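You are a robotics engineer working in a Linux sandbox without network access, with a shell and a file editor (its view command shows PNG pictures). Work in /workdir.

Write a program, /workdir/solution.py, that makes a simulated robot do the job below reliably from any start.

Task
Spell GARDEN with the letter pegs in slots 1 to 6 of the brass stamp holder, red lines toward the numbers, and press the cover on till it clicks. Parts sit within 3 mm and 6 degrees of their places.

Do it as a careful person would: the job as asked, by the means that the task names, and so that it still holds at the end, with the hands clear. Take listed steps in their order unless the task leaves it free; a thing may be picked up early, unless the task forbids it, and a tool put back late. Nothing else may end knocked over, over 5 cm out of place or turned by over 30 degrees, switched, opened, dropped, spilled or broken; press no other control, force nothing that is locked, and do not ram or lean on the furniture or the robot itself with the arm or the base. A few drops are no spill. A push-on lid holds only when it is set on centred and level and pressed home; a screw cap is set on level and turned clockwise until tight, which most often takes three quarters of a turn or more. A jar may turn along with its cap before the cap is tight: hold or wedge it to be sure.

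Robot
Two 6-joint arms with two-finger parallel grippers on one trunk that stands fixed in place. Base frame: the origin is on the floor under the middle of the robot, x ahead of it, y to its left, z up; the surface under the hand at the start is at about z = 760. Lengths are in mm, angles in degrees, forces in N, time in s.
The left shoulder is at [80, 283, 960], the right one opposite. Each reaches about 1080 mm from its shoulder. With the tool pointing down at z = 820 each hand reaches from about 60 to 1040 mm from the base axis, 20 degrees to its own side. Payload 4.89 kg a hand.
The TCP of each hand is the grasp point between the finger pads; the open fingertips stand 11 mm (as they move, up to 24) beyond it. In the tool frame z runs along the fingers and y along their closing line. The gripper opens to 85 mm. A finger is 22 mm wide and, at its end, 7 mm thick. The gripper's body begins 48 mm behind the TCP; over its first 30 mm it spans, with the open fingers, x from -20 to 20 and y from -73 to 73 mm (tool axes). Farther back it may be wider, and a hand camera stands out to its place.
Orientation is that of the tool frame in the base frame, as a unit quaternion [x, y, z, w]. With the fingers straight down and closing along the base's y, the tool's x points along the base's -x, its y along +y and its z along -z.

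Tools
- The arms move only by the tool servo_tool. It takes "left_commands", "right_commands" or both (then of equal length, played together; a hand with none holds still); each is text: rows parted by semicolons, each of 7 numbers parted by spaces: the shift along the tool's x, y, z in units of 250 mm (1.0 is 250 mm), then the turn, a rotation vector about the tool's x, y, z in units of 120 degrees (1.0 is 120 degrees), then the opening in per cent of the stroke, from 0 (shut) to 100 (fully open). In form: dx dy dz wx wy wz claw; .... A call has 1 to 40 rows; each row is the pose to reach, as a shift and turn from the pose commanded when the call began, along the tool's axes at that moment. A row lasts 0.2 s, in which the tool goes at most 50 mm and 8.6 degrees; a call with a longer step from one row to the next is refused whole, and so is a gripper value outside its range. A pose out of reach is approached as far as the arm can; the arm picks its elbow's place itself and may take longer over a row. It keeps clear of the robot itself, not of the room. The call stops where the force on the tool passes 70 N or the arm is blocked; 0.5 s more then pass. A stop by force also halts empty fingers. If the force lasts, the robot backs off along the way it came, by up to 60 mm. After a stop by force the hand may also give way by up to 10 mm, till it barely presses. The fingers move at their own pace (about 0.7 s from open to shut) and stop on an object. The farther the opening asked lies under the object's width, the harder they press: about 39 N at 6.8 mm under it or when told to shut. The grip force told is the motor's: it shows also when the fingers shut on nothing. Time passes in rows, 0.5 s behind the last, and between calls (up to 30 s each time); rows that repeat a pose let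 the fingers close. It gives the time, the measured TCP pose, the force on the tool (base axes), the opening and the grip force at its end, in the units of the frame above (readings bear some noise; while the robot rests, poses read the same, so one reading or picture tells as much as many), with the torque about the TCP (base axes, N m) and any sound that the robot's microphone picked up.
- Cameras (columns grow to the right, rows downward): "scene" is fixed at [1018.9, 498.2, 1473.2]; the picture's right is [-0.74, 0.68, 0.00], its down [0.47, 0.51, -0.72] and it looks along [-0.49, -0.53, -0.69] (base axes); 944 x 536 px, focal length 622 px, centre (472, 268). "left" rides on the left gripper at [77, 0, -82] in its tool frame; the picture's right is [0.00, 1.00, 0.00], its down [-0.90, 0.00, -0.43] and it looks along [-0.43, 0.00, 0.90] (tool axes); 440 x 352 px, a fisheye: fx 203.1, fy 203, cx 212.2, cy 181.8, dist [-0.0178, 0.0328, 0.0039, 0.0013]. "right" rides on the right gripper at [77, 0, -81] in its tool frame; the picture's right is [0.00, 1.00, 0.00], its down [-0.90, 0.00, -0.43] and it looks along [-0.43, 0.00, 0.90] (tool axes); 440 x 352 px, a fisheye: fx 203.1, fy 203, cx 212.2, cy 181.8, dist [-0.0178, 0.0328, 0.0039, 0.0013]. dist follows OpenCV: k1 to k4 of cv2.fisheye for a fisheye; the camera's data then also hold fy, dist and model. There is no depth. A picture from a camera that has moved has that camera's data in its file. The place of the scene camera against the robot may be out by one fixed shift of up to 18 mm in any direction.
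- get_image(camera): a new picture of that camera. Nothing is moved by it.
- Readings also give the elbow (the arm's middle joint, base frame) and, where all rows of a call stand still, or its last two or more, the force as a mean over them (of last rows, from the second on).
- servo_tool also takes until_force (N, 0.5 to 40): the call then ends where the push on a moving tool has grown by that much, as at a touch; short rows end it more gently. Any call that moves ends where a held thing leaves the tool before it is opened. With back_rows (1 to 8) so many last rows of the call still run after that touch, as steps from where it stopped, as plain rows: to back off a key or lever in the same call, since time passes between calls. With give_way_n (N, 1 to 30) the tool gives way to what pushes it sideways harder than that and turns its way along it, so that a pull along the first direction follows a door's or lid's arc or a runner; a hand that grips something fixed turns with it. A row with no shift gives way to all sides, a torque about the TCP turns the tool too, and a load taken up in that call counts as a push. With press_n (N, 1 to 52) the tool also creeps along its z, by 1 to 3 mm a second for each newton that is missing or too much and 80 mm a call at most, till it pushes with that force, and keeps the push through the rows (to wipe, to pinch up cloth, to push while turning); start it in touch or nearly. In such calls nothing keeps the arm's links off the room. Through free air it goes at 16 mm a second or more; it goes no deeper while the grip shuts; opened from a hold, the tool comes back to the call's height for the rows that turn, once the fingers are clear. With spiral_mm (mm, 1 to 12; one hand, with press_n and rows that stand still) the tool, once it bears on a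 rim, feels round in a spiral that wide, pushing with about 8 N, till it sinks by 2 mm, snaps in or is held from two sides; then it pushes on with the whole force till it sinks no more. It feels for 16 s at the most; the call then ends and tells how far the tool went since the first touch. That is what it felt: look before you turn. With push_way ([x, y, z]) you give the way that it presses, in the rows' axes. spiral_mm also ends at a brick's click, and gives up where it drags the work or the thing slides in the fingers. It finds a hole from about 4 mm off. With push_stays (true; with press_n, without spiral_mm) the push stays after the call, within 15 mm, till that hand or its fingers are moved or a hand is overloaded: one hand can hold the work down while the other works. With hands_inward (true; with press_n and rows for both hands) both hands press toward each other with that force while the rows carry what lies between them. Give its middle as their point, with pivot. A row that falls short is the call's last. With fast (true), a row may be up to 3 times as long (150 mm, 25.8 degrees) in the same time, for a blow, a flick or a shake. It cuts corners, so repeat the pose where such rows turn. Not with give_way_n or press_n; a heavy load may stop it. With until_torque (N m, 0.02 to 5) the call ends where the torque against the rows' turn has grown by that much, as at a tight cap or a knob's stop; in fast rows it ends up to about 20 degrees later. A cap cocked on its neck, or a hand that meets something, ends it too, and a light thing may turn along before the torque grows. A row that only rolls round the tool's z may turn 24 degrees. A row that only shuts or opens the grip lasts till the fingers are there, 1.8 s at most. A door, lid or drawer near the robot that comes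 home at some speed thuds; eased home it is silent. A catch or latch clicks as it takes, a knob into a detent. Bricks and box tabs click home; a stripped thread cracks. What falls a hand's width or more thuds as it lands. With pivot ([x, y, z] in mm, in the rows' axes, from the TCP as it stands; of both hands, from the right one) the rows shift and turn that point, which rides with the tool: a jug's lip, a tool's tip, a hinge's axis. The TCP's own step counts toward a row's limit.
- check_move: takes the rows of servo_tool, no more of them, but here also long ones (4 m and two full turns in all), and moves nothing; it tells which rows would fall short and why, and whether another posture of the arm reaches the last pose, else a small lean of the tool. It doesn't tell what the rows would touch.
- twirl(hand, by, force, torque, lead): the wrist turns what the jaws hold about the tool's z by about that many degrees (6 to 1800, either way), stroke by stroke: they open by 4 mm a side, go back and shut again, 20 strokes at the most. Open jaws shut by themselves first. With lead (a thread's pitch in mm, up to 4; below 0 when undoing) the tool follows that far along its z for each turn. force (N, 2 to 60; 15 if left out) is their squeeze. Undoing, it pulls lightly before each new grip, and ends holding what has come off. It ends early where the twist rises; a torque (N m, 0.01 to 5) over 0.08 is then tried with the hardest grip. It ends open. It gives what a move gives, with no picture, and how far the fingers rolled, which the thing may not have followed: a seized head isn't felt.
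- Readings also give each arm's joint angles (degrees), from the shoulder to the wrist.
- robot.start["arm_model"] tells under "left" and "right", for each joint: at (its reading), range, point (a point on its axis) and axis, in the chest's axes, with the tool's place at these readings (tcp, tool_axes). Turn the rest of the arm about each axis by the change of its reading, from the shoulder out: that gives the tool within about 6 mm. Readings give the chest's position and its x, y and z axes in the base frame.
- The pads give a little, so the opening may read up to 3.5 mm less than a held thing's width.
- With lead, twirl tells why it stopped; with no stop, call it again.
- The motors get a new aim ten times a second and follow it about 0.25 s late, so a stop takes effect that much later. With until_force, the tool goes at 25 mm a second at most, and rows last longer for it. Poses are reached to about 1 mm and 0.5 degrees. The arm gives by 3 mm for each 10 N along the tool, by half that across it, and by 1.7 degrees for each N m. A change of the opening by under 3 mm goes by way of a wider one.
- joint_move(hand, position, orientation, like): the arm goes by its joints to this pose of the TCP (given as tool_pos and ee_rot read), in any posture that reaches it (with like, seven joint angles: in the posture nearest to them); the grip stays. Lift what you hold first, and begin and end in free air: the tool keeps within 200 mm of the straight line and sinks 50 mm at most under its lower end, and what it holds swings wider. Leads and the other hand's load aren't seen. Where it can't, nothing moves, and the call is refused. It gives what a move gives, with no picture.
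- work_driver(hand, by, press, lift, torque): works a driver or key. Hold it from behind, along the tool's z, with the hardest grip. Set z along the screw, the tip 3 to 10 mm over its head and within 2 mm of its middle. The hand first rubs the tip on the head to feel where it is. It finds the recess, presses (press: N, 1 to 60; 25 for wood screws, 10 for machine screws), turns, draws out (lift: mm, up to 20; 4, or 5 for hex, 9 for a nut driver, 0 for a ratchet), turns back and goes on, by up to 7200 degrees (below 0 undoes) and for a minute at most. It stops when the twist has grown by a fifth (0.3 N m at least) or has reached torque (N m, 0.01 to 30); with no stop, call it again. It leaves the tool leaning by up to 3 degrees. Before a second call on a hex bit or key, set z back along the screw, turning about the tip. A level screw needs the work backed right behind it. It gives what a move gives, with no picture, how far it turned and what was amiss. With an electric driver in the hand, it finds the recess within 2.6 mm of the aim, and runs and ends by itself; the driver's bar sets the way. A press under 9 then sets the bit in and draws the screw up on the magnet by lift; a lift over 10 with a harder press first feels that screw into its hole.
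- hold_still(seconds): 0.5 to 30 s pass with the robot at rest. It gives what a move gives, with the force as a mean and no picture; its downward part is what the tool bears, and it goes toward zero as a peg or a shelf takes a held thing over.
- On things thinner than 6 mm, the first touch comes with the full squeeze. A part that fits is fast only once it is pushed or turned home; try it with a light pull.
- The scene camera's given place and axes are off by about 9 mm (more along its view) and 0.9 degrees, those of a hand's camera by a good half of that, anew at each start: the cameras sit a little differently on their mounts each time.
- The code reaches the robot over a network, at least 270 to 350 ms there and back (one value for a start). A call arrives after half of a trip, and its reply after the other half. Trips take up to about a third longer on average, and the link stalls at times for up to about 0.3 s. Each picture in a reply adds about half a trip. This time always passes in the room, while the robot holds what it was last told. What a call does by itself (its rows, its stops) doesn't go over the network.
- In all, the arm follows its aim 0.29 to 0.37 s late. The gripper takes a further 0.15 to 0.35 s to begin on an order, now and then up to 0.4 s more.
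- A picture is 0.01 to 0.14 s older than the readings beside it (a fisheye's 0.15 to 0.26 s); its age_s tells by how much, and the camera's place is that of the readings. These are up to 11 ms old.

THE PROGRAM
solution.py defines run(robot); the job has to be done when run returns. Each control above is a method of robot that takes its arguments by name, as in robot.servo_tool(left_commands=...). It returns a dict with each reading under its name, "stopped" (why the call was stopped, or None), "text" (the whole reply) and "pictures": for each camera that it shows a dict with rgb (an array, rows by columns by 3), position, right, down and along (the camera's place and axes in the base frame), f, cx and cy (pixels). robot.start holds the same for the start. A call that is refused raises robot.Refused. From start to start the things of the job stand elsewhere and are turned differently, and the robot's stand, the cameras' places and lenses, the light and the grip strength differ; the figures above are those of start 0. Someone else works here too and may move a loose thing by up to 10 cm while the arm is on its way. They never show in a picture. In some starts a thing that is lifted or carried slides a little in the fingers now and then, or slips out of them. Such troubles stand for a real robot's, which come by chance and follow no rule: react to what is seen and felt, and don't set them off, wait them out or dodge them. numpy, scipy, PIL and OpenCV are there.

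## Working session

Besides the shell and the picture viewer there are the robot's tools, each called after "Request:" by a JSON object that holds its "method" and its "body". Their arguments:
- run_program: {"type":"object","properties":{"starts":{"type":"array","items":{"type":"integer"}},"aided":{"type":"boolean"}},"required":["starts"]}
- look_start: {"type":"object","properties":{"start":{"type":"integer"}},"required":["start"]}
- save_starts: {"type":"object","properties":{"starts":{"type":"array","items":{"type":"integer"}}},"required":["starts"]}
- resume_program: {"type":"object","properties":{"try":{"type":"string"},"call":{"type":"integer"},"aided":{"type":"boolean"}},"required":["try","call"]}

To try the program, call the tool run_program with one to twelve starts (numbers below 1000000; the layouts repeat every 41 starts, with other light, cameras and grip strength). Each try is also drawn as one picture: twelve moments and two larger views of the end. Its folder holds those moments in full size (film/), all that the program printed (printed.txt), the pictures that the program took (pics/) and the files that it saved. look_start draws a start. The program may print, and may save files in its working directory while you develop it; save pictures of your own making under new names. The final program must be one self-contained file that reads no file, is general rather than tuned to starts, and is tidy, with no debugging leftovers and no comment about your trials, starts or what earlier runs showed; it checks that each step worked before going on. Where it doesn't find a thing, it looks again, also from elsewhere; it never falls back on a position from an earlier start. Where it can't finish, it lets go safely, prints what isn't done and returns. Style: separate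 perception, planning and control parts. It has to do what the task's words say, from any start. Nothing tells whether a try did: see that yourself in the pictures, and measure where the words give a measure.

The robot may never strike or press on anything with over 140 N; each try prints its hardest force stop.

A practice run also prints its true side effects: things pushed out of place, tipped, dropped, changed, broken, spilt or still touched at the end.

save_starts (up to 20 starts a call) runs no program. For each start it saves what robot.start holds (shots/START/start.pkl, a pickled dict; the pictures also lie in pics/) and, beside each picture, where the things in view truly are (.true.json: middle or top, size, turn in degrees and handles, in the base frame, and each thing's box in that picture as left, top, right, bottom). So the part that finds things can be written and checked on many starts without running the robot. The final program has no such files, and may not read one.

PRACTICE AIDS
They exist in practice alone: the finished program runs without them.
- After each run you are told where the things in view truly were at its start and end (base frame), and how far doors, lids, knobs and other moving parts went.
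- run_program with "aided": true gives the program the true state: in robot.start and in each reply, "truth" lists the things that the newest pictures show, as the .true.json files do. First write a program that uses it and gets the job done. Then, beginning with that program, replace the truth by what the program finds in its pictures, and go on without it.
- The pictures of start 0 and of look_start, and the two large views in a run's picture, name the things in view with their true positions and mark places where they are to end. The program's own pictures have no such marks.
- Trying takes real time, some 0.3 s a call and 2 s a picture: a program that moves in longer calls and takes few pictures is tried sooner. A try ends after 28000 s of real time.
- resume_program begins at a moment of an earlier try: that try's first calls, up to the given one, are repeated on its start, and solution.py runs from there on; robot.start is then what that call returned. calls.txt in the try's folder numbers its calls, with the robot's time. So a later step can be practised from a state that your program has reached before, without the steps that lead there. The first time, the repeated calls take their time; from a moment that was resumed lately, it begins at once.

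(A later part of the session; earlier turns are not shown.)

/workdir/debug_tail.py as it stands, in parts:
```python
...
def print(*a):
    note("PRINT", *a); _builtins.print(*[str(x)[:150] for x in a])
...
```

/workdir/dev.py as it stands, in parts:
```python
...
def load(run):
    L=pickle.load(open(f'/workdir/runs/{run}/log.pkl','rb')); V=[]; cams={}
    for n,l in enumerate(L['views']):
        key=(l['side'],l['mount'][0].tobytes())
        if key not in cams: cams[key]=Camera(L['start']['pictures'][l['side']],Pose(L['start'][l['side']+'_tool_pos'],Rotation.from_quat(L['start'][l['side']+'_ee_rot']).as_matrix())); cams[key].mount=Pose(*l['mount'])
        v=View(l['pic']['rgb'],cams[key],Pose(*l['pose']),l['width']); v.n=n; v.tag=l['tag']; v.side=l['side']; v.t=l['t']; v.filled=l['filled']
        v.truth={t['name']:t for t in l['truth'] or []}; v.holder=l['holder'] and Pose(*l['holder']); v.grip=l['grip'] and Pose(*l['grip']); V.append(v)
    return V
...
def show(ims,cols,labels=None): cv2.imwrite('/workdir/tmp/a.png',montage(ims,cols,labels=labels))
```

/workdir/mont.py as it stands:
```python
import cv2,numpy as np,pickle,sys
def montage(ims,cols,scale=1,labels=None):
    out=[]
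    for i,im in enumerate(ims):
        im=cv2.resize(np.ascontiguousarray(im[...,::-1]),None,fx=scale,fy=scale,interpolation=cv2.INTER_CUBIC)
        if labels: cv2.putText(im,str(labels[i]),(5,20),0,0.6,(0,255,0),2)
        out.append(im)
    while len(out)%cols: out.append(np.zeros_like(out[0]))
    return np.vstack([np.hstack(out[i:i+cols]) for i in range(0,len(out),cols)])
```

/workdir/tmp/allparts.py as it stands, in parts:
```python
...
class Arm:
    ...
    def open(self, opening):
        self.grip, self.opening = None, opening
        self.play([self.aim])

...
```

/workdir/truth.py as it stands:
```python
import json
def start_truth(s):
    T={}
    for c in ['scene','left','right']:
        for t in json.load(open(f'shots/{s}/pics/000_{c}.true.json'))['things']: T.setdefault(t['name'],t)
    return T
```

```bash
cd /workdir && cat parts/f_planning.py parts/g_control.py
```

```text
# ======================================================================================
# Planning: what is known, paths, reach, grips
# ======================================================================================

SAFE_HEIGHT = 60.0     # nothing in the working area stands higher above the table
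TRAVEL_HEIGHT = 122.0  # at this height of the TCP the hand and its load clear all that
FULL_OPENING = 85.0


class Scene:
    """What is known of the table and the things on it."""

    def __init__(self):
        self.table, self.holder, self.cover = NOMINAL_TABLE, None, None
        self.filled, self.pegs, self.spots = (), [], []
        self.spare_homes = {}

    def seat(self, slot):
        return self.holder @ seat(slot)

    def peg(self, letter):
        return max((peg for peg in self.pegs if peg.letter == letter), key=lambda peg: peg.likeness, default=None)

    def solids(self, *without):
        """All things on the table but the given ones."""
        solid = sum((PEG.at(seat(slot)) for slot in self.filled), HOLDER).at(self.holder)
        if self.cover and self.cover not in without:
            solid += COVER.at(self.cover)
        return sum((peg.solid for peg in self.pegs if peg not in without), solid)

    def shortfall(self, solid):
        """How much higher a solid has to be to pass over everything."""
        return max(0.0, self.table + SAFE_HEIGHT - solid.corners[..., 2].min())


def tool_turn(yaw, tilt=0.0):
    """The tool pointing down, turned by yaw; a positive tilt raises its camera."""
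    return rot_z(yaw) @ rot([0, tilt, 0]) @ DOWN


def lean_and_yaw(R):
    """A tool's orientation as its lean from the vertical (a rotation vector) and its yaw."""
    axis = np.cross(-UP, R[:, 2])
    lean = unit(axis) * np.degrees(np.arctan2(norm(axis), -R[2, 2]))
    return lean, Pose(R=rot(-lean) @ R @ DOWN).yaw


def line(a, b, step, long_way=False):
    """Tool poses from a to b, each within one row's reach of the one before."""
    (lean_a, yaw_a), (lean_b, yaw_b) = lean_and_yaw(a.R), lean_and_yaw(b.R)
    spin = wrap(yaw_b - yaw_a)
    spin -= 360.0 * np.sign(spin) * long_way
    count = int(np.ceil(max(norm(b.p - a.p) / step, (abs(spin) + norm(lean_b - lean_a)) / 8.3, 1)))
    return [Pose(a.p + t * (b.p - a.p), rot(lean_a + t * (lean_b - lean_a)) @ tool_turn(yaw_a + t * spin))
            for t in np.arange(1, count + 1) / count]


class Kinematics:
    """The joints of one arm, from the robot's own model."""

    def __init__(self, start, side):
        model = start["arm_model"][side]
        chest = Pose(start["chest position"], np.transpose(start["chest axes"]))
        self.used = [i for i, (low, high) in enumerate(model["range"]) if high > low]
        self.zero = np.array(model["at"])[self.used]
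        self.low, self.high = np.array(model["range"])[self.used].T
        self.points = chest(np.array(model["point"])[self.used])
        self.axes = unit(np.array(model["axis"])[self.used] @ chest.R.T)
        self.tool = chest @ Pose(model["tcp"], np.transpose(model["tool_axes"]))
        self.base = self.points[0]

    def forward(self, q):
        link, points, axes = Pose(), [], []
        for point, axis, angle in zip(self.points, self.axes, q - self.zero):
            points.append(link(point))
            axes.append(link.R @ axis)
            R = rot(axis * angle)
            link = link @ Pose(point - R @ point, R)
        return link @ self.tool, np.array(points), np.array(axes)

    def solve(self, goal, q):
        """Joint angles near q that put the tool at the goal, or None."""
        for _ in range(20):
            tool, points, axes = self.forward(q)
            error = np.r_[goal.p - tool.p, 300.0 * np.radians(turn_of(goal.R @ tool.R.T))]
            if norm(error) < 0.5:
                return q
            J = np.hstack([np.cross(axes, tool.p - points), 300.0 * axes]).T
            step = np.degrees(np.linalg.solve(J.T @ J + 25.0 * np.eye(len(q)), J.T @ error))
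            q = q + step / max(1.0, np.abs(step).max() / 20.0)
        return None

    def within_limits(self, q, margin):
        return q is not None and np.all(q > self.low + margin) and np.all(q < self.high - margin)

    def reaches(self, goal, table):
        """Can the tool take this pose with travel to spare in each joint and the wrist above the things?"""
        q = self.zero.copy()
        q[0] += self.axes[0, 2] * wrap(heading(goal.p - self.base) - heading(self.tool.p - self.base))
        q[-1] += self.axes[-1, 2] * wrap(lean_and_yaw(goal.R)[1] - lean_and_yaw(self.forward(q)[0].R)[1])
        q = self.solve(goal, q)
        if q is None:
            return False
        q[-1] = wrap(q[-1])
        return self.within_limits(q, 9.0) and self.forward(q)[1][3:5, 2].min() > table + SAFE_HEIGHT + 65

    def follow(self, poses, q):
        for pose in poses:
            q = self.solve(pose, q)
            if not self.within_limits(q, 1.0):
                return None
        return q

    def route(self, pose, q, legs):
        """Poses along legs (end, step), turning the way round that the wrist allows; None if it can't."""
        poses = []
        for end, step in legs:
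            ways = ((way, self.follow(way, q)) for way in (line(pose, end, step, long) for long in (False, True)))
            way, q = next((option for option in ways if option[1] is not None), (None, None))
            if way is None:
                return None
            poses, pose = poses + way + [end], end
        return poses


@dataclass(eq=False)
class Grip:
    """A way to hold a thing: the tool's pose in the thing's frame, and the width between the pads."""
    solid: Boxes
    tool: Pose
    width: float
    cost: float = 0.0


@dataclass
class Pickup:
    """A grip that one arm can take on a thing where it lies, coming in with this opening."""
    side: str
    grip: Grip
    opening: float
    cost: float


def head_grip(turn, tilt, depth, offset=0.0, cost=0.0):
    """A grip on a peg's head, with the fingertips depth beyond its middle and offset along its x."""
    R, width = tool_turn(turn, tilt), HEAD_SIZE[turn % 180 == 0]
    return Grip(PEG, Pose([offset, 0, -HEAD_LENGTH / 2] + R[:, 2] * (depth - fingertip(width)), R), width, cost)


def knob_grip(turn, tilt, depth):
    """A grip on the cover's knob, with the fingertips depth beyond its middle."""
    R, width = tool_turn(turn, tilt), 2 * KNOB_RADIUS
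    return Grip(COVER, Pose(KNOB + R[:, 2] * (depth - fingertip(width)), R), width)


def free_side(slot, filled):
    """The way along the row, +1 or -1, that leads off a seated neighbour; 0 if there is none."""
    return (slot - 1 in filled) - (slot + 1 in filled)


def setting_grips(slot, filled):
    """Grips to set a peg with: fingers beside the row, off a seated neighbour, camera over the empty slots."""
    offset = 2.0 * free_side(slot, filled)
    return [head_grip(180, 0, 2, offset), head_grip(0, 0, 2, offset, cost=1.0)]


PLAIN_GRIPS = [head_grip(turn, 0, 2) for turn in range(0, 360, 90)]
TURNING_GRIPS = [head_grip(turn, tilt, depth, cost=-depth / 6) for turn in range(0, 360, 90)
                 for tilt in range(-165, 181, 15) for depth in (0, -3)]
KNOB_GRIPS = [knob_grip(turn, 0, 9.5) for turn in (90, 270)]
TILTED_KNOB_GRIPS = [knob_grip(turn, tilt, 6) for turn in (90, 270) for tilt in range(-60, 61, 15)]
RELEASE_LEANS = {0: 0, 90: 1, 105: 1}  # lean at which a thing may be let go: the quarter turns it then lacks


def quarter_turns(R):
    """How many quarter turns a thing with this attitude lacks to stand upright."""
    return 0 if R[2, 2] > 0.985 else 1 if R[2, 2] > -0.6 else 2


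def resting(solid, R, spot):
    """The pose in which a solid with this attitude rests with its middle over the spot."""
    corners = solid.at(Pose(R=R)).corners.reshape(-1, 3)
    return Pose(spot - np.r_[corners.mean(0)[:2], corners[:, 2].min()], R)


class Planner:
    """Chooses arms, grips and places for what the scene holds."""

    def __init__(self, scene, kinematics):
        self.scene, self.kinematics, self.failed = scene, kinematics, []

    def reaches(self, side, tool):
        """Can the arm take this pose, and the one above it from which it travels?"""
        above = tool.at_height(max(tool.p[2], self.scene.table + TRAVEL_HEIGHT))
        return all(self.kinematics[side].reaches(pose, self.scene.table) for pose in (above, tool))

    def approach(self, tool, opening):
        """The tool drawn back along its fingers until the hand is above everything."""
        back = self.scene.shortfall(hand(opening).at(tool)) / -tool.R[2, 2]
        return tool @ Pose([0, 0, -max(back, 25.0)])

    def room(self, tool, opening, obstacles=NOTHING):
        """The hand's clearance in this pose and on its way in; all but the fingers keep well off the table."""
        heights = hand(opening).at(tool).corners[..., 2].min(1) - self.scene.table
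        room = min(heights[:4].min(), heights[4:].min() - 17)
        for back in (0, 12, 30, 55):
            solid = hand(opening).at(tool @ Pose([0, 0, -back]))
            room = min(room, solid[:4].gap(obstacles), solid[4:].gap(obstacles) - 4)
        return room

    def pickups(self, pose, grips, obstacles, least_room):
        """The ways to pick up a thing, the best first."""
        found = []
        for grip in grips:
            tool = pose @ grip.tool
            lean = norm(lean_and_yaw(tool.R)[0])
            if lean > 55 or abs(tool.R[2, 1]) > 0.45:
                continue
            room, opening = max((min(self.room(tool, grip.width + play, obstacles), play / 2), grip.width + play)
                                for play in (7, 12))
            if room < least_room:
                continue
            tried = sum(is_at(tool, other, 12, 20) for other in self.failed)
            cost = grip.cost + lean / 40 + 0.6 * (6 - room) + 4 * tried
            found += [Pickup(side, grip, opening, cost + norm(tool.p - arm.base) / 300)
                      for side, arm in self.kinematics.items()
                      if self.reaches(side, tool) and self.reaches(side, self.approach(tool, opening))]
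        return sorted(found, key=lambda pickup: pickup.cost)

    def delivery(self, pose, grips, goal, obstacles, least_room=2.0):
        """A pickup with which the thing can go straight to its goal, or None."""
        return next((pickup for pickup in self.pickups(pose, grips, obstacles, least_room)
                     if self.reaches(pickup.side, goal @ pickup.grip.tool)), None)

    def releases(self, grip, lacking):
        """Tilts of the tool at which a thing in this grip can be let go to lack so many quarter turns."""
        for tilt in sorted(range(-45, 61, 15), key=abs):
            R = tool_turn(0, tilt) @ grip.tool.R.T
            lean = np.degrees(np.arccos(np.clip(R[2, 2], -1, 1)))
            if RELEASE_LEANS.get(15 * round(lean / 15)) == lacking:
                if self.room(resting(grip.solid, R, self.scene.table * UP) @ grip.tool, grip.width + 10) > 3:
                    yield tilt

    def places(self, side, grip, tilt, tool, obstacles):
        """Poses in which an arm can put down what it holds, the handiest from this tool pose first."""
        yaw = lean_and_yaw(tool.R)[1]
        middle = np.mean([arm.base for arm in self.kinematics.values()], 0)

        def effort(spot):
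            return norm(spot - tool.p) / 250 + norm(spot - middle) / 150 + max(0.0, 600 - spot[0]) / 40

        taken = []
        for spot in sorted(self.scene.spots, key=effort):
            free = Boxes.spanning((-1, 1, -1, 1, 0, 30)).at(Pose(spot)).gap(obstacles, 45.0) >= 45
            if free and len(taken) < 14 and all(norm(spot - other) > 50 for other in taken):
                taken.append(spot)
        for spot, spin in itertools.product(taken, sorted(range(-150, 181, 30), key=abs)):
            pose = resting(grip.solid, tool_turn(yaw + spin, tilt) @ grip.tool.R.T, spot)
            there, solid = pose @ grip.tool, grip.solid.at(pose)
            if (np.abs(solid.corners[..., 0] - 640).max() < 120 and solid.gap(obstacles) > 12
                    and self.room(there, grip.width + 10, obstacles) > 3
                    and self.reaches(side, there) and self.reaches(side, self.approach(there, grip.width + 10))):
                yield pose

    def refuges(self, side, grip, tool):
        """Poses in which to put down something that can't be brought to its goal."""
        tilt = next(itertools.chain(self.releases(grip, 0), self.releases(grip, 1)), 0)
        return self.places(side, grip, tilt, tool, self.scene.solids())

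    def workable(self, pose, grips, goal, obstacles):
        """Could a peg let go in this pose be brought to its goal, or else be stood up, with the next grip?"""
        if quarter_turns(pose.R) == 0:
            return self.delivery(pose, grips, goal, obstacles)
        axis = unit(np.cross(UP, pose.R[:, 2]))
        flat = resting(PEG, rot(axis * np.degrees(np.arcsin(pose.R[2, 2]))) @ pose.R,
                       np.r_[pose(PEG_MIDDLE)[:2], self.scene.table])
        return self.pickups(flat, self.standing_grips, obstacles, 3.0)

    @cached_property
    def standing_grips(self):
        return [grip for grip in TURNING_GRIPS if any(True for _ in self.releases(grip, 0))]

    def relay(self, pose, pickups, lacking, obstacles, suits):
        """One of these pickups, and places that suit to put the thing down from it; None if there is none."""
        ways = [(pickup, tilt) for pickup in pickups for tilt in self.releases(pickup.grip, lacking)]
        for pickup, tilt in sorted(ways, key=lambda way: way[0].cost + abs(way[1]) / 60)[:6]:
            places = filter(suits, self.places(pickup.side, pickup.grip, tilt, pose @ pickup.grip.tool, obstacles))
            first = next(places, None)
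            if first:
                return pickup, itertools.chain([first], places)
        return None

    def regrip(self, peg, grips, goal):
        """A relay that brings a peg nearer to a goal that asks for these grips."""
        obstacles = self.scene.solids(peg)
        for least_room in (2.5, 0.5, -2.0):
            pickups = self.pickups(peg.pose, TURNING_GRIPS, obstacles, least_room)
            for lacking in range(min(quarter_turns(peg.pose.R), 1) + 1):
                plan = self.relay(peg.pose, pickups, lacking, obstacles,
                                  lambda pose: self.workable(pose, grips, goal, obstacles))
                if plan:
                    return plan
        return None

    def cover_delivery(self, cover):
        """A pickup with which a cover in this pose can go straight on, and its place on the holder; or None."""
        holder, obstacles = self.scene.holder, self.scene.solids(self.scene.cover)
        turns = sorted((0, 180), key=lambda turn: abs(wrap(holder.yaw + turn - cover.yaw)))
        for place in (Pose(PLATE_HEIGHT * UP, rot_z(turn)) for turn in turns if cover.R[2, 2] > 0.95):
            pickup = self.delivery(cover, KNOB_GRIPS, holder @ place, obstacles, -1.0)
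            if pickup:
                return pickup, place
        return None

    def cover_relay(self):
        """A relay that stands the cover on its feet where it can be put on from."""
        cover, obstacles = self.scene.cover, self.scene.solids(self.scene.cover)
        return self.relay(cover, self.pickups(cover, TILTED_KNOB_GRIPS, obstacles, -1.0), 0, obstacles,
                          self.cover_delivery)

    def viewpoint(self, side, mount, target, distance, yaw, tilt, load=NOTHING):
        """A tool pose from which the camera looks at the target, drawn in to where the arm reaches."""
        R = tool_turn(yaw, tilt)
        tool = Pose(target - R @ mount([0, -0.15 * distance, 0.99 * distance]), R)
        tool = tool.shifted(self.scene.shortfall((hand(FULL_OPENING) + load).at(tool)) * UP)
        inward = unit((self.kinematics[side].base - tool.p) * [1, 1, 0])
        return next((pose for pose in (tool.shifted(inward * pull) for pull in range(0, 130, 15))
                     if self.reaches(side, pose)), None)


# ======================================================================================
# Control
# ======================================================================================

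class Trouble(Exception):
    """A step did not come out as planned; place is where things may lie otherwise than known."""

    def __init__(self, message, place=None):
        super().__init__(message)
        self.place = place


class Arm:
    """One arm. aim is the pose last commanded, to which the rows of the next call refer."""

    def __init__(self, robot, side):
        self.robot, self.side, self.reading = robot, side, robot.start
        self.kinematics = Kinematics(robot.start, side)
        self.camera = Camera(robot.start["pictures"][side], self.pose)
        self.aim, self.opening, self.grip = self.pose, FULL_OPENING, None
        self.sounds, self.losses = [], []

    def read(self, name):
        return self.reading[f"{self.side}_{name}"]

    @property
    def pose(self):
        return Pose(self.read("tool_pos"), Rotation.from_quat(self.read("ee_rot")).as_matrix())

    def play(self, poses, **options):
        """Run one call through these poses; True if it was stopped."""
        steps = [self.aim.inv() @ pose for pose in poses]
        rows = [np.r_[step.p / 250, turn_of(step.R) / 120, 100 * self.opening / FULL_OPENING] for step in steps]
        text = "; ".join(" ".join(f"{value:.7f}" for value in row) for row in rows)
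        try:
            self.reading = self.robot.servo_tool(**{f"{self.side}_commands": text}, **options)
        except self.robot.Refused as refusal:
            raise Trouble(f"the {self.side} arm refused a move: {refusal}") from refusal
        self.sounds += [text for text in self.reading["text"].splitlines() if text.startswith("heard")]
        stopped = bool(self.reading["stopped"])
        self.aim = self.pose if stopped or norm(self.pose.p - poses[-1].p) > 15 else poses[-1]
        if self.grip and self.read("grip_width") < self.grip.width - 6:
            self.grip = None
            self.losses.append(self.pose.p)
            raise Trouble(f"the {self.side} hand lost what it held", self.pose.p)
        return stopped

    def travel(self, goal, height):
        """Go to a pose in free air by way of this height."""
        start = self.aim
        height = 0.0 if is_at(start, goal, 12, 6) else height
        legs = [(start.at_height(max(height, start.p[2])), 14.0), (goal.at_height(max(height, goal.p[2])), 45.0),
                (goal, 25.0)]
        legs = [leg for leg, before in zip(legs, [start, legs[0][0], legs[1][0]]) if max(leg[0].apart(before)) > 0.01]
        poses = self.kinematics.route(start, np.array(self.read("joint angles"))[self.kinematics.used], legs)
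        if poses is None:
            raise Trouble(f"the {self.side} arm has no way to {goal.p.round()}")
        poses.append(goal)
        for first in range(0, len(poses), 21):
            if self.play(poses[first:first + 21]):
                raise Trouble(f"the {self.side} arm was stopped: {self.reading['stopped']}")
        if not is_at(self.pose, goal, 12, 4):
            raise Trouble(f"the {self.side} arm fell short of {goal.p.round()}")
        self.trim(0.4 + 0.4 * ramp(norm(goal.p - start.p), 50, 300))

    def trim(self, share):
        """Rows are relative, so that small errors add up: draw the aim toward the measured pose."""
        self.aim = self.aim.nudged(share * np.r_[self.pose.p - self.aim.p, 0.5 * turn_of(self.pose.R @ self.aim.R.T)])

    def feel(self, legs, force):
        """Go slowly along legs (end, step) until the push grows by force; True at such a touch."""
        poses = [self.aim]
        for end, step in legs:
            poses += line(poses[-1], end, step)
        touched = self.play(poses[1:], until_force=force)
        if touched:
            way = unit(poses[-1].p - poses[-2].p)
            on_line = poses[-1].shifted(way * ((self.pose.p - poses[-1].p) @ way))
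            self.aim = on_line if norm(on_line.p - self.pose.p) < 4 else self.pose
        elif norm(np.array(self.read("contact_force"))) < 2.5:
            self.trim(0.5)
        return touched

    def search(self, force, width):
        """Press along the fingers and feel round in a spiral until what is held sinks in."""
        self.play([self.aim] * 3, press_n=force, spiral_mm=width)
        self.aim = self.pose

    def open(self, opening):
        self.grip, self.opening = None, opening
        self.play([self.aim])

    def close_on(self, grip, tool):
        """Shut the fingers on a thing for this grip, which asks for the given tool pose; False if none is there."""
        self.open(grip.width - 12)
        width = self.read("grip_width")
        if width > grip.width - 6:
            along_pads = (tool.inv() @ self.pose).p * [1, 0, 1]
            self.grip = Grip(grip.solid, grip.tool @ Pose(along_pads), width)
        return self.grip is not None

    def photograph(self):
        picture = self.robot.get_image(camera=self.side)["pictures"][self.side]
        return View(picture["rgb"], self.camera, self.pose, self.read("grip_width"))
```

```bash
cd /workdir && cat dev.py ed.py t29.py rep.py build.sh; cat debug_tail.py; ls runs | tail -30; ls runs/017_start46
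```

```text
"""offline helpers: load the parts, load logs"""
import sys,pickle,glob,json,time,os
from mont import montage
from truth import start_truth
SRC=''.join(open(f).read() for f in sorted(glob.glob('/workdir/parts/[a-y]_*.py')))
open('/workdir/tmp/allparts.py','w').write(SRC)
sys.path.insert(0,'/workdir/tmp')
from allparts import *
np.set_printoptions(precision=2,suppress=True,linewidth=170)
def u8(a): return np.clip(a,0,255).astype(np.uint8)
def load_old(run):
    L=pickle.load(open(f'runs/{run}/log.pkl','rb')); cams={}; V=[]
    for l in L:
        if l['side']=='scene': continue
        if l['side'] not in cams: cams[l['side']]=Camera(l['pic'],Pose(*l['pose']))
        v=View(l['pic']['rgb'],cams[l['side']],Pose(*l['pose']),min(85,l.get('width',85))); v.tag=l['tag']; v.side=l['side']; v.truth=l.get('truth'); V.append(v)
    return V,cams
E12=[(i,j) for i in range(8) for j in range(i) if bin(i^j).count('1')==1]
def crop(v,p,half,k):
    c=np.round(v.project(np.array(p,float))).astype(int); org=c-half
    M=np.array([[k,0,-org[0]*k+(k-1)/2],[0,k,-org[1]*k+(k-1)/2]],float)
    return cv2.warpAffine(u8(v.rgb),M,(int(2*half*k),int(2*half*k)),flags=cv2.INTER_CUBIC),org
def whole(v,k=1): return cv2.resize(u8(v.rgb),None,fx=k,fy=k,interpolation=cv2.INTER_CUBIC)
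def dots(im,uv,k,org=(0,0),col=(0,255,0),r=1):
    for q in uv: cv2.circle(im,tuple((((q-org+.5)*k-.5)*16).astype(int)),r*16,col,-1,cv2.LINE_AA,4)
def draw(im,v,B,k,org=(0,0),col=(0,255,0)):
    for c in B.corners:
        for i,j in E12:
            uv=v.project(c[i]+np.linspace(0,1,8)[:,None]*(c[j]-c[i]))
            cv2.polylines(im,[(((uv-org+.5)*k-.5)*16).astype(np.int32)],False,col,1,cv2.LINE_AA,4)
def load_cal(run):
    V,cams=load_old(run); s=int(run.split('start')[1]); M=pickle.load(open('tmp/mounts2.pkl','rb'))
    for side in cams:
        if (s,side) in M: cams[side].mount=Pose(*M[s,side])
    return V,cams
def flat(v,pose,w,h,res):
    u=(np.arange(int(w*res))+.5)/res-w/2; t=-((np.arange(int(h*res))+.5)/res-h/2)
    P=pose.p+u[None,:,None]*pose.R[:,0]+t[:,None,None]*pose.R[:,1]
    m=v.project(P).astype(np.float32)
    return cv2.remap(v.rgb,m[...,0],m[...,1],cv2.INTER_CUBIC)
def top_pose(t): return Pose(t['centre'],rot_z(t['yaw'])).at_height(t['foot_top_z'][1])
def load(run):
    L=pickle.load(open(f'/workdir/runs/{run}/log.pkl','rb')); V=[]; cams={}
    for n,l in enumerate(L['views']):
        key=(l['side'],l['mount'][0].tobytes())
        if key not in cams: cams[key]=Camera(L['start']['pictures'][l['side']],Pose(L['start'][l['side']+'_tool_pos'],Rotation.from_quat(L['start'][l['side']+'_ee_rot']).as_matrix())); cams[key].mount=Pose(*l['mount'])
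        v=View(l['pic']['rgb'],cams[key],Pose(*l['pose']),l['width']); v.n=n; v.tag=l['tag']; v.side=l['side']; v.t=l['t']; v.filled=l['filled']
        v.truth={t['name']:t for t in l['truth'] or []}; v.holder=l['holder'] and Pose(*l['holder']); v.grip=l['grip'] and Pose(*l['grip']); V.append(v)
    return V
def held_letter(v):
    p=(v.tool@v.grip.inv())(PEG_MIDDLE); c=[(norm(p-t['centre']),k[7].upper(),t) for k,t in v.truth.items() if 'peg' in k]
    return min(c,key=lambda c:c[0]) if c else (99,None,None)
def true_holder(V,v):
    """holder pose from the truth of the nearest view that has it (rounded to 1 mm and 1 degree)"""
    t=min((w for w in V if 'stamp holder' in w.truth),key=lambda w:abs(w.n-v.n-0.1*0)).truth['stamp holder']
    return Pose([t['centre'][0],t['centre'][1],t['foot_top_z'][0]+20],rot_z(t['yaw']))@Pose([0,3,0])
def show(ims,cols,labels=None): cv2.imwrite('/workdir/tmp/a.png',montage(ims,cols,labels=labels))
def sub(f,a,b,n=1):
    f=f if '/' in f or f.endswith('.py') else __import__('glob').glob(f'/workdir/parts/{f}_*.py')[0]
    s=open(f).read(); assert s.count(a)==n,(f,s.count(a),a); open(f,'w').write(s.replace(a,b))
def between(f,a,b,new):
    f=f if '/' in f or f.endswith('.py') else __import__('glob').glob(f'/workdir/parts/{f}_*.py')[0]
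    s=open(f).read(); assert s.count(a)==1,(f,s.count(a),a); i=s.index(a); j=s.index(b,i+len(a)) if b else len(s); open(f,'w').write(s[:i]+new+s[j:])
from dev import *
runs=[r.split('/')[-1] for p in sys.argv[1:] for r in sorted(glob.glob(f'runs/{p}*')) if os.path.exists(r+'/log.pkl')]
ims=[];lab=[]
for run in runs:
    V=load(run); W=[v for v in V if 'first_survey/overviews' in v.tag]; T={}
    for v in W: T.update(v.truth)
    out=[];k=0
    for name,t in T.items():
        if 'peg' not in name or t['tilt']>5: continue
        pose=top_pose(t); red=pose(RED_LINE); best=0
        for v in best_views(W,red,3):
            c=v.project(red).round().astype(int); best=max(best,v.cues[c[1]-2:c[1]+3,c[0]-2:c[0]+3,1].max())
        hit=sum(norm(px-v.project(red))<4 for v in W for _,_,px in red_spots(v,760))
        out.append('%s %.2f/%d'%(name[7],best,hit))
        if k<2: ims.append(crop(best_views(W,red,1)[0],pose.p,20,5)[0]); lab.append(run[4:]); k+=1
    print(run,' '.join(out))
show(ims,8,lab)
pickle.dump(None,open('tmp/x','wb'))
"""short report of runs: python rep.py 013"""
import sys,glob,re
import numpy as np
for d in sorted(glob.glob(f'/workdir/runs/{sys.argv[1]}*')):
    try: L=open(d+'/notes.txt').read().split('\n')
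    except FileNotFoundError: print(d,'no notes'); continue
    cnt=lambda s: sum(s in l for l in L)
    F=[np.linalg.norm(eval(re.search(r' F (\[.*?\])',l).group(1))) for l in L if ' F [' in l]
    print('==',d.split('/')[-1],[l.strip() for l in L if 'END' in l],'views',sum(bool(re.match(r'\s*[\d.]+\s+view\d',l)) for l in L),'takes',cnt('> take'),'exam',cnt('> examine '),'around',cnt('> search_around'),'survey',cnt('> survey'),'spiral',cnt('spiral_mm'),'maxF %.0f'%max(F,default=0))
    for l in L:
        if 'PRINT' in l and 'is set and' not in l or 'Error' in l: print('    ',' '.join(l.split())[:170])
    H=set(re.findall(r"heard: ([^']*)",' '.join(L)))
    if H!={'snap'}: print('     heard',H)
#!/bin/bash
# build.sh [final]
cd /workdir; cat parts/[a-y]_*.py > solution.py; [ "$1" = final ] || cat debug_tail.py >> solution.py; python -m py_compile solution.py && wc -l solution.py


# ---------------------------------------------------------------- development logging
import pickle as _pickle, time as _time, builtins as _builtins, traceback as _tb, functools as _ft, re as _re
np.set_printoptions(precision=2, suppress=True, linewidth=200)
_LOG = dict(views=[], calls=[], start=None); _STATE = dict(t=0.0, truth={}, depth=0, job=None)
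def note(*a):
    with open("notes.txt", "a") as f: _builtins.print("%6.1f" % _STATE["t"], " " * _STATE["depth"], *a, file=f)
def print(*a):
    note("PRINT", *a); _builtins.print(*[str(x)[:150] for x in a])
def _fmt(x):
    if isinstance(x, Pose): return "<%s yaw %.1f z%s>" % (x.p, x.yaw, x.R[:, 2])
    if isinstance(x, Peg): return "Peg(%s mid %s yaw %.1f z%s like %.2f ev %.2f)" % (x.letter, x.middle, x.pose.yaw, x.pose.R[:, 2], x.likeness, x.evidence)
    if isinstance(x, Arm): return x.side
    if isinstance(x, View): return "view%s" % getattr(x, "n", "")
    if isinstance(x, Pickup): return "Pickup(%s w%.0f open %.0f cost %.1f %s)" % (x.side, x.grip.width, x.opening, x.cost, _fmt(x.grip.tool))
    if isinstance(x, (list, tuple)): return "[" + ("\n            " if x and isinstance(x[0], Peg) else " ").join(_fmt(y) for y in x) + "]"
    if isinstance(x, (float, np.floating)): return "%.2f" % x
    if isinstance(x, (int, str, bool, dict, type(None), np.ndarray, np.bool_)): return str(x)
    return "_"
def _trace(owner, name, args=True, brief=False):
    f = owner[name] if isinstance(owner, dict) else getattr(owner, name)
    @_ft.wraps(f)
    def g(*a, **k):
        if not brief: note(">", name, _fmt([x for x in a if _fmt(x) != "_"]) if args else "")
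        _STATE["depth"] += 1; t = _time.process_time()
        try: r = f(*a, **k)
        finally: _STATE["depth"] -= 1
        if brief or r is not None: note("<", name, _fmt(r), "cpu %.1f" % (_time.process_time() - t))
        return r
    if isinstance(owner, dict): owner[name] = g
    else: setattr(owner, name, g)
for _owner, _names in ((Job, "set_letter restore pick_peg insert check_seated proofread set_cover pick_cover press_on take put_down fit_in"),
                       (Lookout, "find_holder calibrate survey search_around examine examine_cover candidate")):
    for _n in _names.split():
        if hasattr(_owner, _n): _trace(_owner, _n)
for _n in "calibrate find_pegs find_cover find_holder track_holder confirm_peg find_held_peg letters_seated".split():
    if _n in globals(): _trace(globals(), _n, brief=True)
_trace(Planner, "regrip", brief=True)
_photo = Arm.photograph
def _photograph(self):
    v = _photo(self); v.n = len(_LOG["views"]); job = _STATE["job"]; pic = _STATE["pic"]
    stack = [f.name for f in _tb.extract_stack() if f.name not in ("g", "_photograph")][-6:]
    _LOG["views"].append(dict(side=self.side, pic=pic, pose=(v.tool.p, v.tool.R), width=self.read("grip_width"), tag="/".join(stack), t=_STATE["t"],
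                              mount=(self.camera.mount.p, self.camera.mount.R), truth=_STATE.get("seen"), filled=job.scene.filled,
                              holder=job.scene.holder and (job.scene.holder.p, job.scene.holder.R), grip=self.grip and (self.grip.tool.p, self.grip.tool.R)))
    note("view%d" % v.n, self.side, "/".join(stack[-3:]), v.tool.p)
    return v
Arm.photograph = _photograph
_play = Arm.play
def _logged_play(self, poses, **o):
    try: return _play(self, poses, **o)
    finally:
        r = self.reading; extra = [l[:110] for l in r["text"].split("\n") if not _re.match("left|right|chest|time", l)]
        if o or extra or len(poses) == 1:
            note("  .", self.side, len(poses), o, self.pose.p, "err", self.pose.p - poses[-1].p, "F", self.read("contact_force"), "M", self.read("moment"), "w", self.read("grip_width"), self.read("finger_force"), extra)
Arm.play = _logged_play
class _Proxy:
    def __init__(self, robot): self.robot, self.start, self.Refused = robot, robot.start, robot.Refused
    def __getattr__(self, name):
        def call(**k):
            r = getattr(self.robot, name)(**k); _STATE["t"] = r.get("time") or _STATE["t"]
            _LOG["calls"].append((name, k, r))
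            if name == "get_image": _STATE["pic"] = r["pictures"][k["camera"]]; _STATE["seen"] = r.get("truth")
            for t in r.get("truth") or []:
                t = {"yaw": 0, "tilt": 0, "foot_top_z": 0, "centre": [0, 0, 0], **t}
                old = _STATE["truth"].get(t["name"]); _STATE["truth"][t["name"]] = t
                if old and (norm(np.array(old["centre"]) - t["centre"]) > 1.5 or abs(wrap(old["yaw"] - t["yaw"])) > 1.5 or old["tilt"] != t["tilt"]):
                    note("    TRUE", t["name"], t["centre"], "yaw", t["yaw"], "tilt", t["tilt"], t["foot_top_z"])
            return r
        return call
_init = Job.__init__
def _job_init(self, robot): _init(self, robot); _STATE["job"] = self
Job.__init__ = _job_init
_run = run
def run(robot):
    _LOG["start"] = dict(robot.start); t0 = _time.time()
    try: _run(_Proxy(robot))
    except BaseException: note(_tb.format_exc()); raise
    finally:
        note("END real %.0f cpu %.0f" % (_time.time() - t0, _time.process_time()))
        if type(robot).__name__ != "Replay": _pickle.dump(_LOG, open("log.pkl", "wb"))
006_start22
006_start36
007_start1
007_start7
008_start3
009_start3
010_start1
010_start22
011_start1
011_start22
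012_start0
012_start22
013_start0
013_start13
013_start22
013_start36
014_start11
014_start9
015_start26
015_start29
016_start29
016_start34
017_start43
017_start45
017_start46
017_start47
017_start49
017_start51
017_start53
017_start55
calls.txt
film
film.png
log.pkl
notes.txt
pics
printed.txt
solution.py
```

```bash
cd /workdir && cat runs/017_start46/printed.txt | head -30; grep -v "  \. " runs/017_start46/notes.txt | head -120 | cut -c1-200
```

```text
set_letter: the peg G is not to be seen
set_letter: the peg G is not to be seen
set_letter: the peg G is not to be seen
set_letter: the peg G is not to be seen
set_letter: the peg G is not to be seen
set_letter: the peg R is not to be seen
set_letter: the peg R is not to be seen
set_letter: the peg R is not to be seen
set_letter: the peg R is not to be seen
set_letter: the peg R is not to be seen
set_letter: the peg D is not to be seen
set_letter: the peg D is not to be seen
Not done: G is not in slot 1; R is not in slot 3; D is not in slot 4; E is not in slot 5; N is not in slot 6; the cover is not on
   0.0  > calibrate [left]
   0.0   > find_holder [left]
   6.2    view0 left find_holder/overviews/look [671.3  38.5 922.1]
   6.2     < letters_seated {} cpu 0.0
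   6.2     < letters_seated {} cpu 0.0
   6.2    < find_holder <[629.49  79.6  780.  ] yaw -168.4 z[0. 0. 1.]> cpu 0.3
   8.7   view1 left first_survey/calibrate/look [645.4  80.3 902.9]
  12.0   view2 left first_survey/calibrate/look [688.   79.4 835.3]
  16.1   view3 left first_survey/calibrate/look [617.2  80.5 882.7]
  21.2   view4 left first_survey/calibrate/look [637.3  48.7 843.6]
  29.5   view5 left first_survey/calibrate/look [634.5 113.1 843.4]
  29.5   < calibrate [<[626.91  77.02 780.08] yaw -166.6 z[0. 0. 1.]> 0.92] cpu 0.1
  35.6  view6 left first_survey/overviews/look [810.7  61.6 926.6]
  38.5  view7 left first_survey/overviews/look [621.8  61.6 924.9]
  41.4  view8 left first_survey/overviews/look [624.4 250.4 927. ]
  44.3  view9 left first_survey/overviews/look [805.2 253.  923.7]
  47.2  view10 left first_survey/overviews/look [811.9 443.3 925.9]
  50.1  view11 left first_survey/overviews/look [622.4 441.6 925.3]
  50.1  > calibrate [right]
  57.0   view12 right first_survey/calibrate/look [638.4  80.2 909.5]
  60.2   view13 right first_survey/calibrate/look [683.4  76.8 835.5]
  64.4   view14 right first_survey/calibrate/look [610.7  76.2 883.5]
  69.5   view15 right first_survey/calibrate/look [633.   45.5 847.8]
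  77.7   view16 right first_survey/calibrate/look [631.6 106.1 846.4]
  77.7   < calibrate [<[626.84  76.98 780.96] yaw -167.5 z[0. 0. 1.]> 0.95] cpu 0.1
  83.8  view17 right first_survey/overviews/look [ 809.6 -136.7  908.6]
  86.7  view18 right first_survey/overviews/look [ 621.6 -135.9  910.8]
  89.7  view19 right first_survey/overviews/look [ 621.3 -350.9  912.4]
  92.6  view20 right first_survey/overviews/look [ 809.1 -345.5  909.7]
  92.6  < find_cover <[ 642.57 -272.12  787.85] yaw 94.2 z[ 0.   -0.05  1.  ]> cpu 9.4
  92.6  < find_pegs [Peg(A mid [627.9  289.3  787.73] yaw 96.4 z[0. 0. 1.] like 0.87 ev 0.47)
            Peg(None mid [508.65 158.93 771.54] yaw -17.5 z[-0.3  -0.95  0.05] like 0.80 ev 1.03)] cpu 6.9
  92.6  > set_letter [0]
  92.6   > candidate [G]
  92.6    > examine [Peg(None mid [508.65 158.93 771.54] yaw -17.5 z[-0.3  -0.95  0.05] like 0.80 ev 1.03)]
 118.4     view21 left candidate/examine/look [514.7 166.7 859.1]
 123.3     view22 left candidate/examine/look [524.9 215.9 835.2]
 128.6     view23 left candidate/examine/look [504.6 169.  857.7]
 128.6     < find_pegs [Peg(None mid [508.2  162.66 772.07] yaw -13.2 z[-0.23 -0.97 -0.04] like 0.92 ev 1.41)] cpu 0.3
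 128.6   < candidate Peg(None mid [508.2  162.66 772.07] yaw -13.2 z[-0.23 -0.97 -0.04] like 0.92 ev 1.41) cpu 0.5
 128.6   < regrip [Pickup(left w21 open 33 cost 3.0 <[ 0.   21.03  3.14] yaw -90.0 z[-0.   -0.87 -0.5 ]>) _] cpu 0.4
 128.6   > pick_peg [Peg(None mid [508.2  162.66 772.07] yaw -13.2 z[-0.23 -0.97 -0.04] like 0.92 ev 1.41)
            Pickup(left w21 open 33 cost 3.0 <[ 0.   21.03  3.14] yaw -90.0 z[-0.   -0.87 -0.5 ]>)]
 133.8    view24 left set_letter/fetch/pick_peg [495.  106.9 847.3]
 133.8    < confirm_peg Peg(None mid [507.25 162.47 771.69] yaw -13.9 z[-0.24 -0.97 -0.07] like 0.92 ev 1.24) cpu 0.0
 133.8    > take [left <[501.24 140.23 791.19] yaw -103.0 z[ 0.15  0.54 -0.83]>]
 140.9         TRUE letter d peg [508.0, 164.0, 773.0] yaw 167.0 tilt 90 [760.0, 787.0]
 140.9   < pick_peg left cpu 0.1
 140.9   > put_down [left]
 146.0        TRUE letter d peg [589.0, 161.0, 858.0] yaw 139.0 tilt 10 [837.0, 879.0]
 148.2        TRUE letter d peg [602.0, 160.0, 838.0] yaw 137.0 tilt 4 [819.0, 858.0]
 152.8        TRUE letter d peg [600.0, 162.0, 779.0] yaw 137.0 tilt 4 [760.0, 799.0]
 154.2        TRUE letter d peg [599.0, 161.0, 778.0] yaw 137.0 tilt 0 [760.0, 797.0]
 156.9   > candidate [G]
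 156.9    > examine [Peg(None mid [599.19 160.82 780.41] yaw -43.3 z[0. 0. 1.] like 0.00 ev 0.00)]
 164.1     view25 left candidate/examine/look [609.9 158.6 865.3]
 169.0     view26 left candidate/examine/look [658.6 163.4 835.7]
 174.2     view27 left candidate/examine/look [604.8 169.3 865.6]
 174.2     < find_pegs [Peg(D mid [599.16 160.83 778.87] yaw 138.4 z[0. 0. 1.] like 0.99 ev 1.99)] cpu 0.3
 174.2    > survey [{'left': [(700, -20), (560, 150), (850, 150), (700, 350), (560, 540), (780, 560)], 'right': [(560, -40), (850, -40), (700, -240), (560, -460), (800, -460)]}]
 178.4     view28 left survey/overviews/look [705.9 -19.5 924.8]
 181.3     view29 left survey/overviews/look [567.6 154.5 929.9]
 184.6     view30 left survey/overviews/look [856.4 152.9 926.6]
 187.7     view31 left survey/overviews/look [705.  351.6 929.2]
 190.8     view32 left survey/overviews/look [567.2 538.7 925.6]
 193.8     view33 left survey/overviews/look [782.5 563.5 927.5]
 200.6     view34 right survey/overviews/look [565.9 -46.5 907.5]
 203.9     view35 right survey/overviews/look [856.3 -48.3 908. ]
 207.1     view36 right survey/overviews/look [ 705.1 -248.7  909.3]
 210.2     view37 right survey/overviews/look [ 561.6 -464.   915. ]
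 213.7     view38 right survey/overviews/look [ 807.8 -464.5  908.3]
 213.7     < find_cover None cpu 9.5
 213.7     < find_pegs [Peg(B mid [ 554.27 -212.09  786.11] yaw 101.7 z[0. 0. 1.] like 0.93 ev 0.51)] cpu 7.5
 213.7    > examine [Peg(B mid [ 554.27 -212.09  786.11] yaw 101.7 z[0. 0. 1.] like 0.93 ev 0.51)]
 237.0     view39 right candidate/examine/look [ 560.4 -227.5  857.4]
 241.9     view40 right candidate/examine/look [ 607.2 -216.   834.2]
 247.2     view41 right candidate/examine/look [ 570.2 -209.9  853.9]
 247.2     < find_pegs [Peg(B mid [ 553.87 -211.72  786.85] yaw 106.4 z[0. 0. 1.] like 0.98 ev 1.05)] cpu 0.3
 247.2    > survey [{'left': [(805, 60), (615, 60), (615, 250), (805, 250), (805, 440), (615, 440)], 'right': [(805, -130), (615, -130), (615, -340), (805, -340)]}]
 255.8     view42 left survey/overviews/look [811.2  61.  927.7]
 258.7     view43 left survey/overviews/look [623.5  61.9 926.6]
 261.6     view44 left survey/overviews/look [620.1 253.  931.6]
 264.5     view45 left survey/overviews/look [809.3 250.3 925.3]
 267.4     view46 left survey/overviews/look [809.2 441.2 928.3]
 270.4     view47 left survey/overviews/look [620.4 443.2 923.4]
 276.8     view48 right survey/overviews/look [ 812.5 -140.2  913. ]
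 279.7     view49 right survey/overviews/look [ 621.3 -136.   910.5]
 282.6     view50 right survey/overviews/look [ 621.  -344.1  907.7]
 285.5     view51 right survey/overviews/look [ 808.9 -346.   911. ]
 285.5     < find_cover <[ 643.3  -272.19  788.26] yaw 93.9 z[ 0.   -0.06  1.  ]> cpu 8.4
 285.5     < find_pegs [Peg(None mid [ 554.45 -211.5   788.35] yaw 102.2 z[0. 0. 1.] like 0.92 ev 0.49)
            Peg(A mid [628.42 289.32 786.89] yaw 97.2 z[0. 0. 1.] like 0.88 ev 0.48)
            Peg(None mid [639.91  76.1  790.36] yaw 12.2 z[-0.82 -0.09  0.56] like 0.70 ev 0.81)] cpu 8.1
 285.5    > examine [Peg(None mid [639.91  76.1  790.36] yaw 12.2 z[-0.82 -0.09  0.56] like 0.70 ev 0.81)]
 311.8     view52 left candidate/examine/look [653.9  74.  877.1]
 316.5     view53 left candidate/examine/look [700.2  84.6 834.1]
 321.6     view54 left candidate/examine/look [643.8  85.4 876. ]
 321.6     < find_pegs [] cpu 1.0
 321.6    > examine [Peg(A mid [628.42 289.32 786.89] yaw 97.2 z[0. 0. 1.] like 0.88 ev 0.48)]
 327.7     view55 left candidate/examine/look [638.1 286.9 871.8]
 332.4     view56 left candidate/examine/look [688.6 294.8 833.8]
 337.5     view57 left candidate/examine/look [634.4 297.  873.4]
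 337.5     < find_pegs [Peg(A mid [629.16 288.33 786.63] yaw 96.7 z[0. 0. 1.] like 0.98 ev 1.15)
            Peg(S mid [685.55 300.98 786.21] yaw 171.2 z[0. 0. 1.] like 0.99 ev 1.41)
            Peg(T mid [624.16 338.92 786.38] yaw -9.0 z[0. 0. 1.] like 0.99 ev 1.03)] cpu 0.7
 337.5    > examine [Peg(B mid [ 554.45 -211.5   788.35] yaw 102.2 z[0. 0. 1.] like 0.92 ev 0.49)]
 345.5     view58 right candidate/examine/look [ 561.3 -223.6  858.7]
 350.4     view59 right candidate/examine/look [ 609.8 -216.1  838.2]
 355.7     view60 right candidate/examine/look [ 568.7 -207.7  857.1]
 355.7     < find_pegs [Peg(B mid [ 553.99 -211.74  786.93] yaw 106.6 z[0. 0. 1.] like 0.99 ev 1.13)] cpu 0.3
 355.7    > examine [Peg(T mid [624.16 338.92 786.38] yaw -9.0 z[0. 0. 1.] like 0.99 ev 1.03)]
 363.3     view61 left candidate/examine/look [632.6 334.5 869.1]
 368.0     view62 left candidate/examine/look [682.8 341.2 837.1]
 373.1     view63 left candidate/examine/look [629.8 345.3 871.7]
 373.1     < find_pegs [Peg(T mid [625.34 338.78 786.84] yaw -8.8 z[0. 0. 1.] like 0.99 ev 1.09)
            Peg(E mid [631.31 380.72 786.53] yaw -3.8 z[0. 0. 1.] like 0.99 ev 1.32)
            Peg(A mid [630.22 288.59 787.37] yaw 97.3 z[0. 0. 1.] like 0.98 ev 1.21)] cpu 0.7
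 373.1    > examine [Peg(A mid [630.22 288.59 787.37] yaw 97.3 z[0. 0. 1.] like 0.98 ev 1.21)]
 378.7     view64 left candidate/examine/look [641.9 284.9 874.1]
 383.4     view65 left candidate/examine/look [692.1 293.3 835.7]
```

```bash
cd /workdir && cat > t30.py <<'E'
from dev import *
V=load('017_start46'); W=[v for v in V if 'first_survey/overviews' in v.tag]
print([(v.n,v.side) for v in W])
L=pickle.load(open('runs/017_start46/log.pkl','rb'))
ims=[cv2.resize(L['views'][v.n]['pic']['rgb'],None,fx=1.3,fy=1.3,interpolation=cv2.INTER_CUBIC) for v in (W[2],W[3],W[6],W[7])]
show(ims,2,[str(v.n) for v in (W[2],W[3],W[6],W[7])])
E
python t30.py
```

```text
[(6, 'left'), (7, 'left'), (8, 'left'), (9, 'left'), (10, 'left'), (11, 'left'), (17, 'right'), (18, 'right'), (19, 'right'), (20, 'right')]
```

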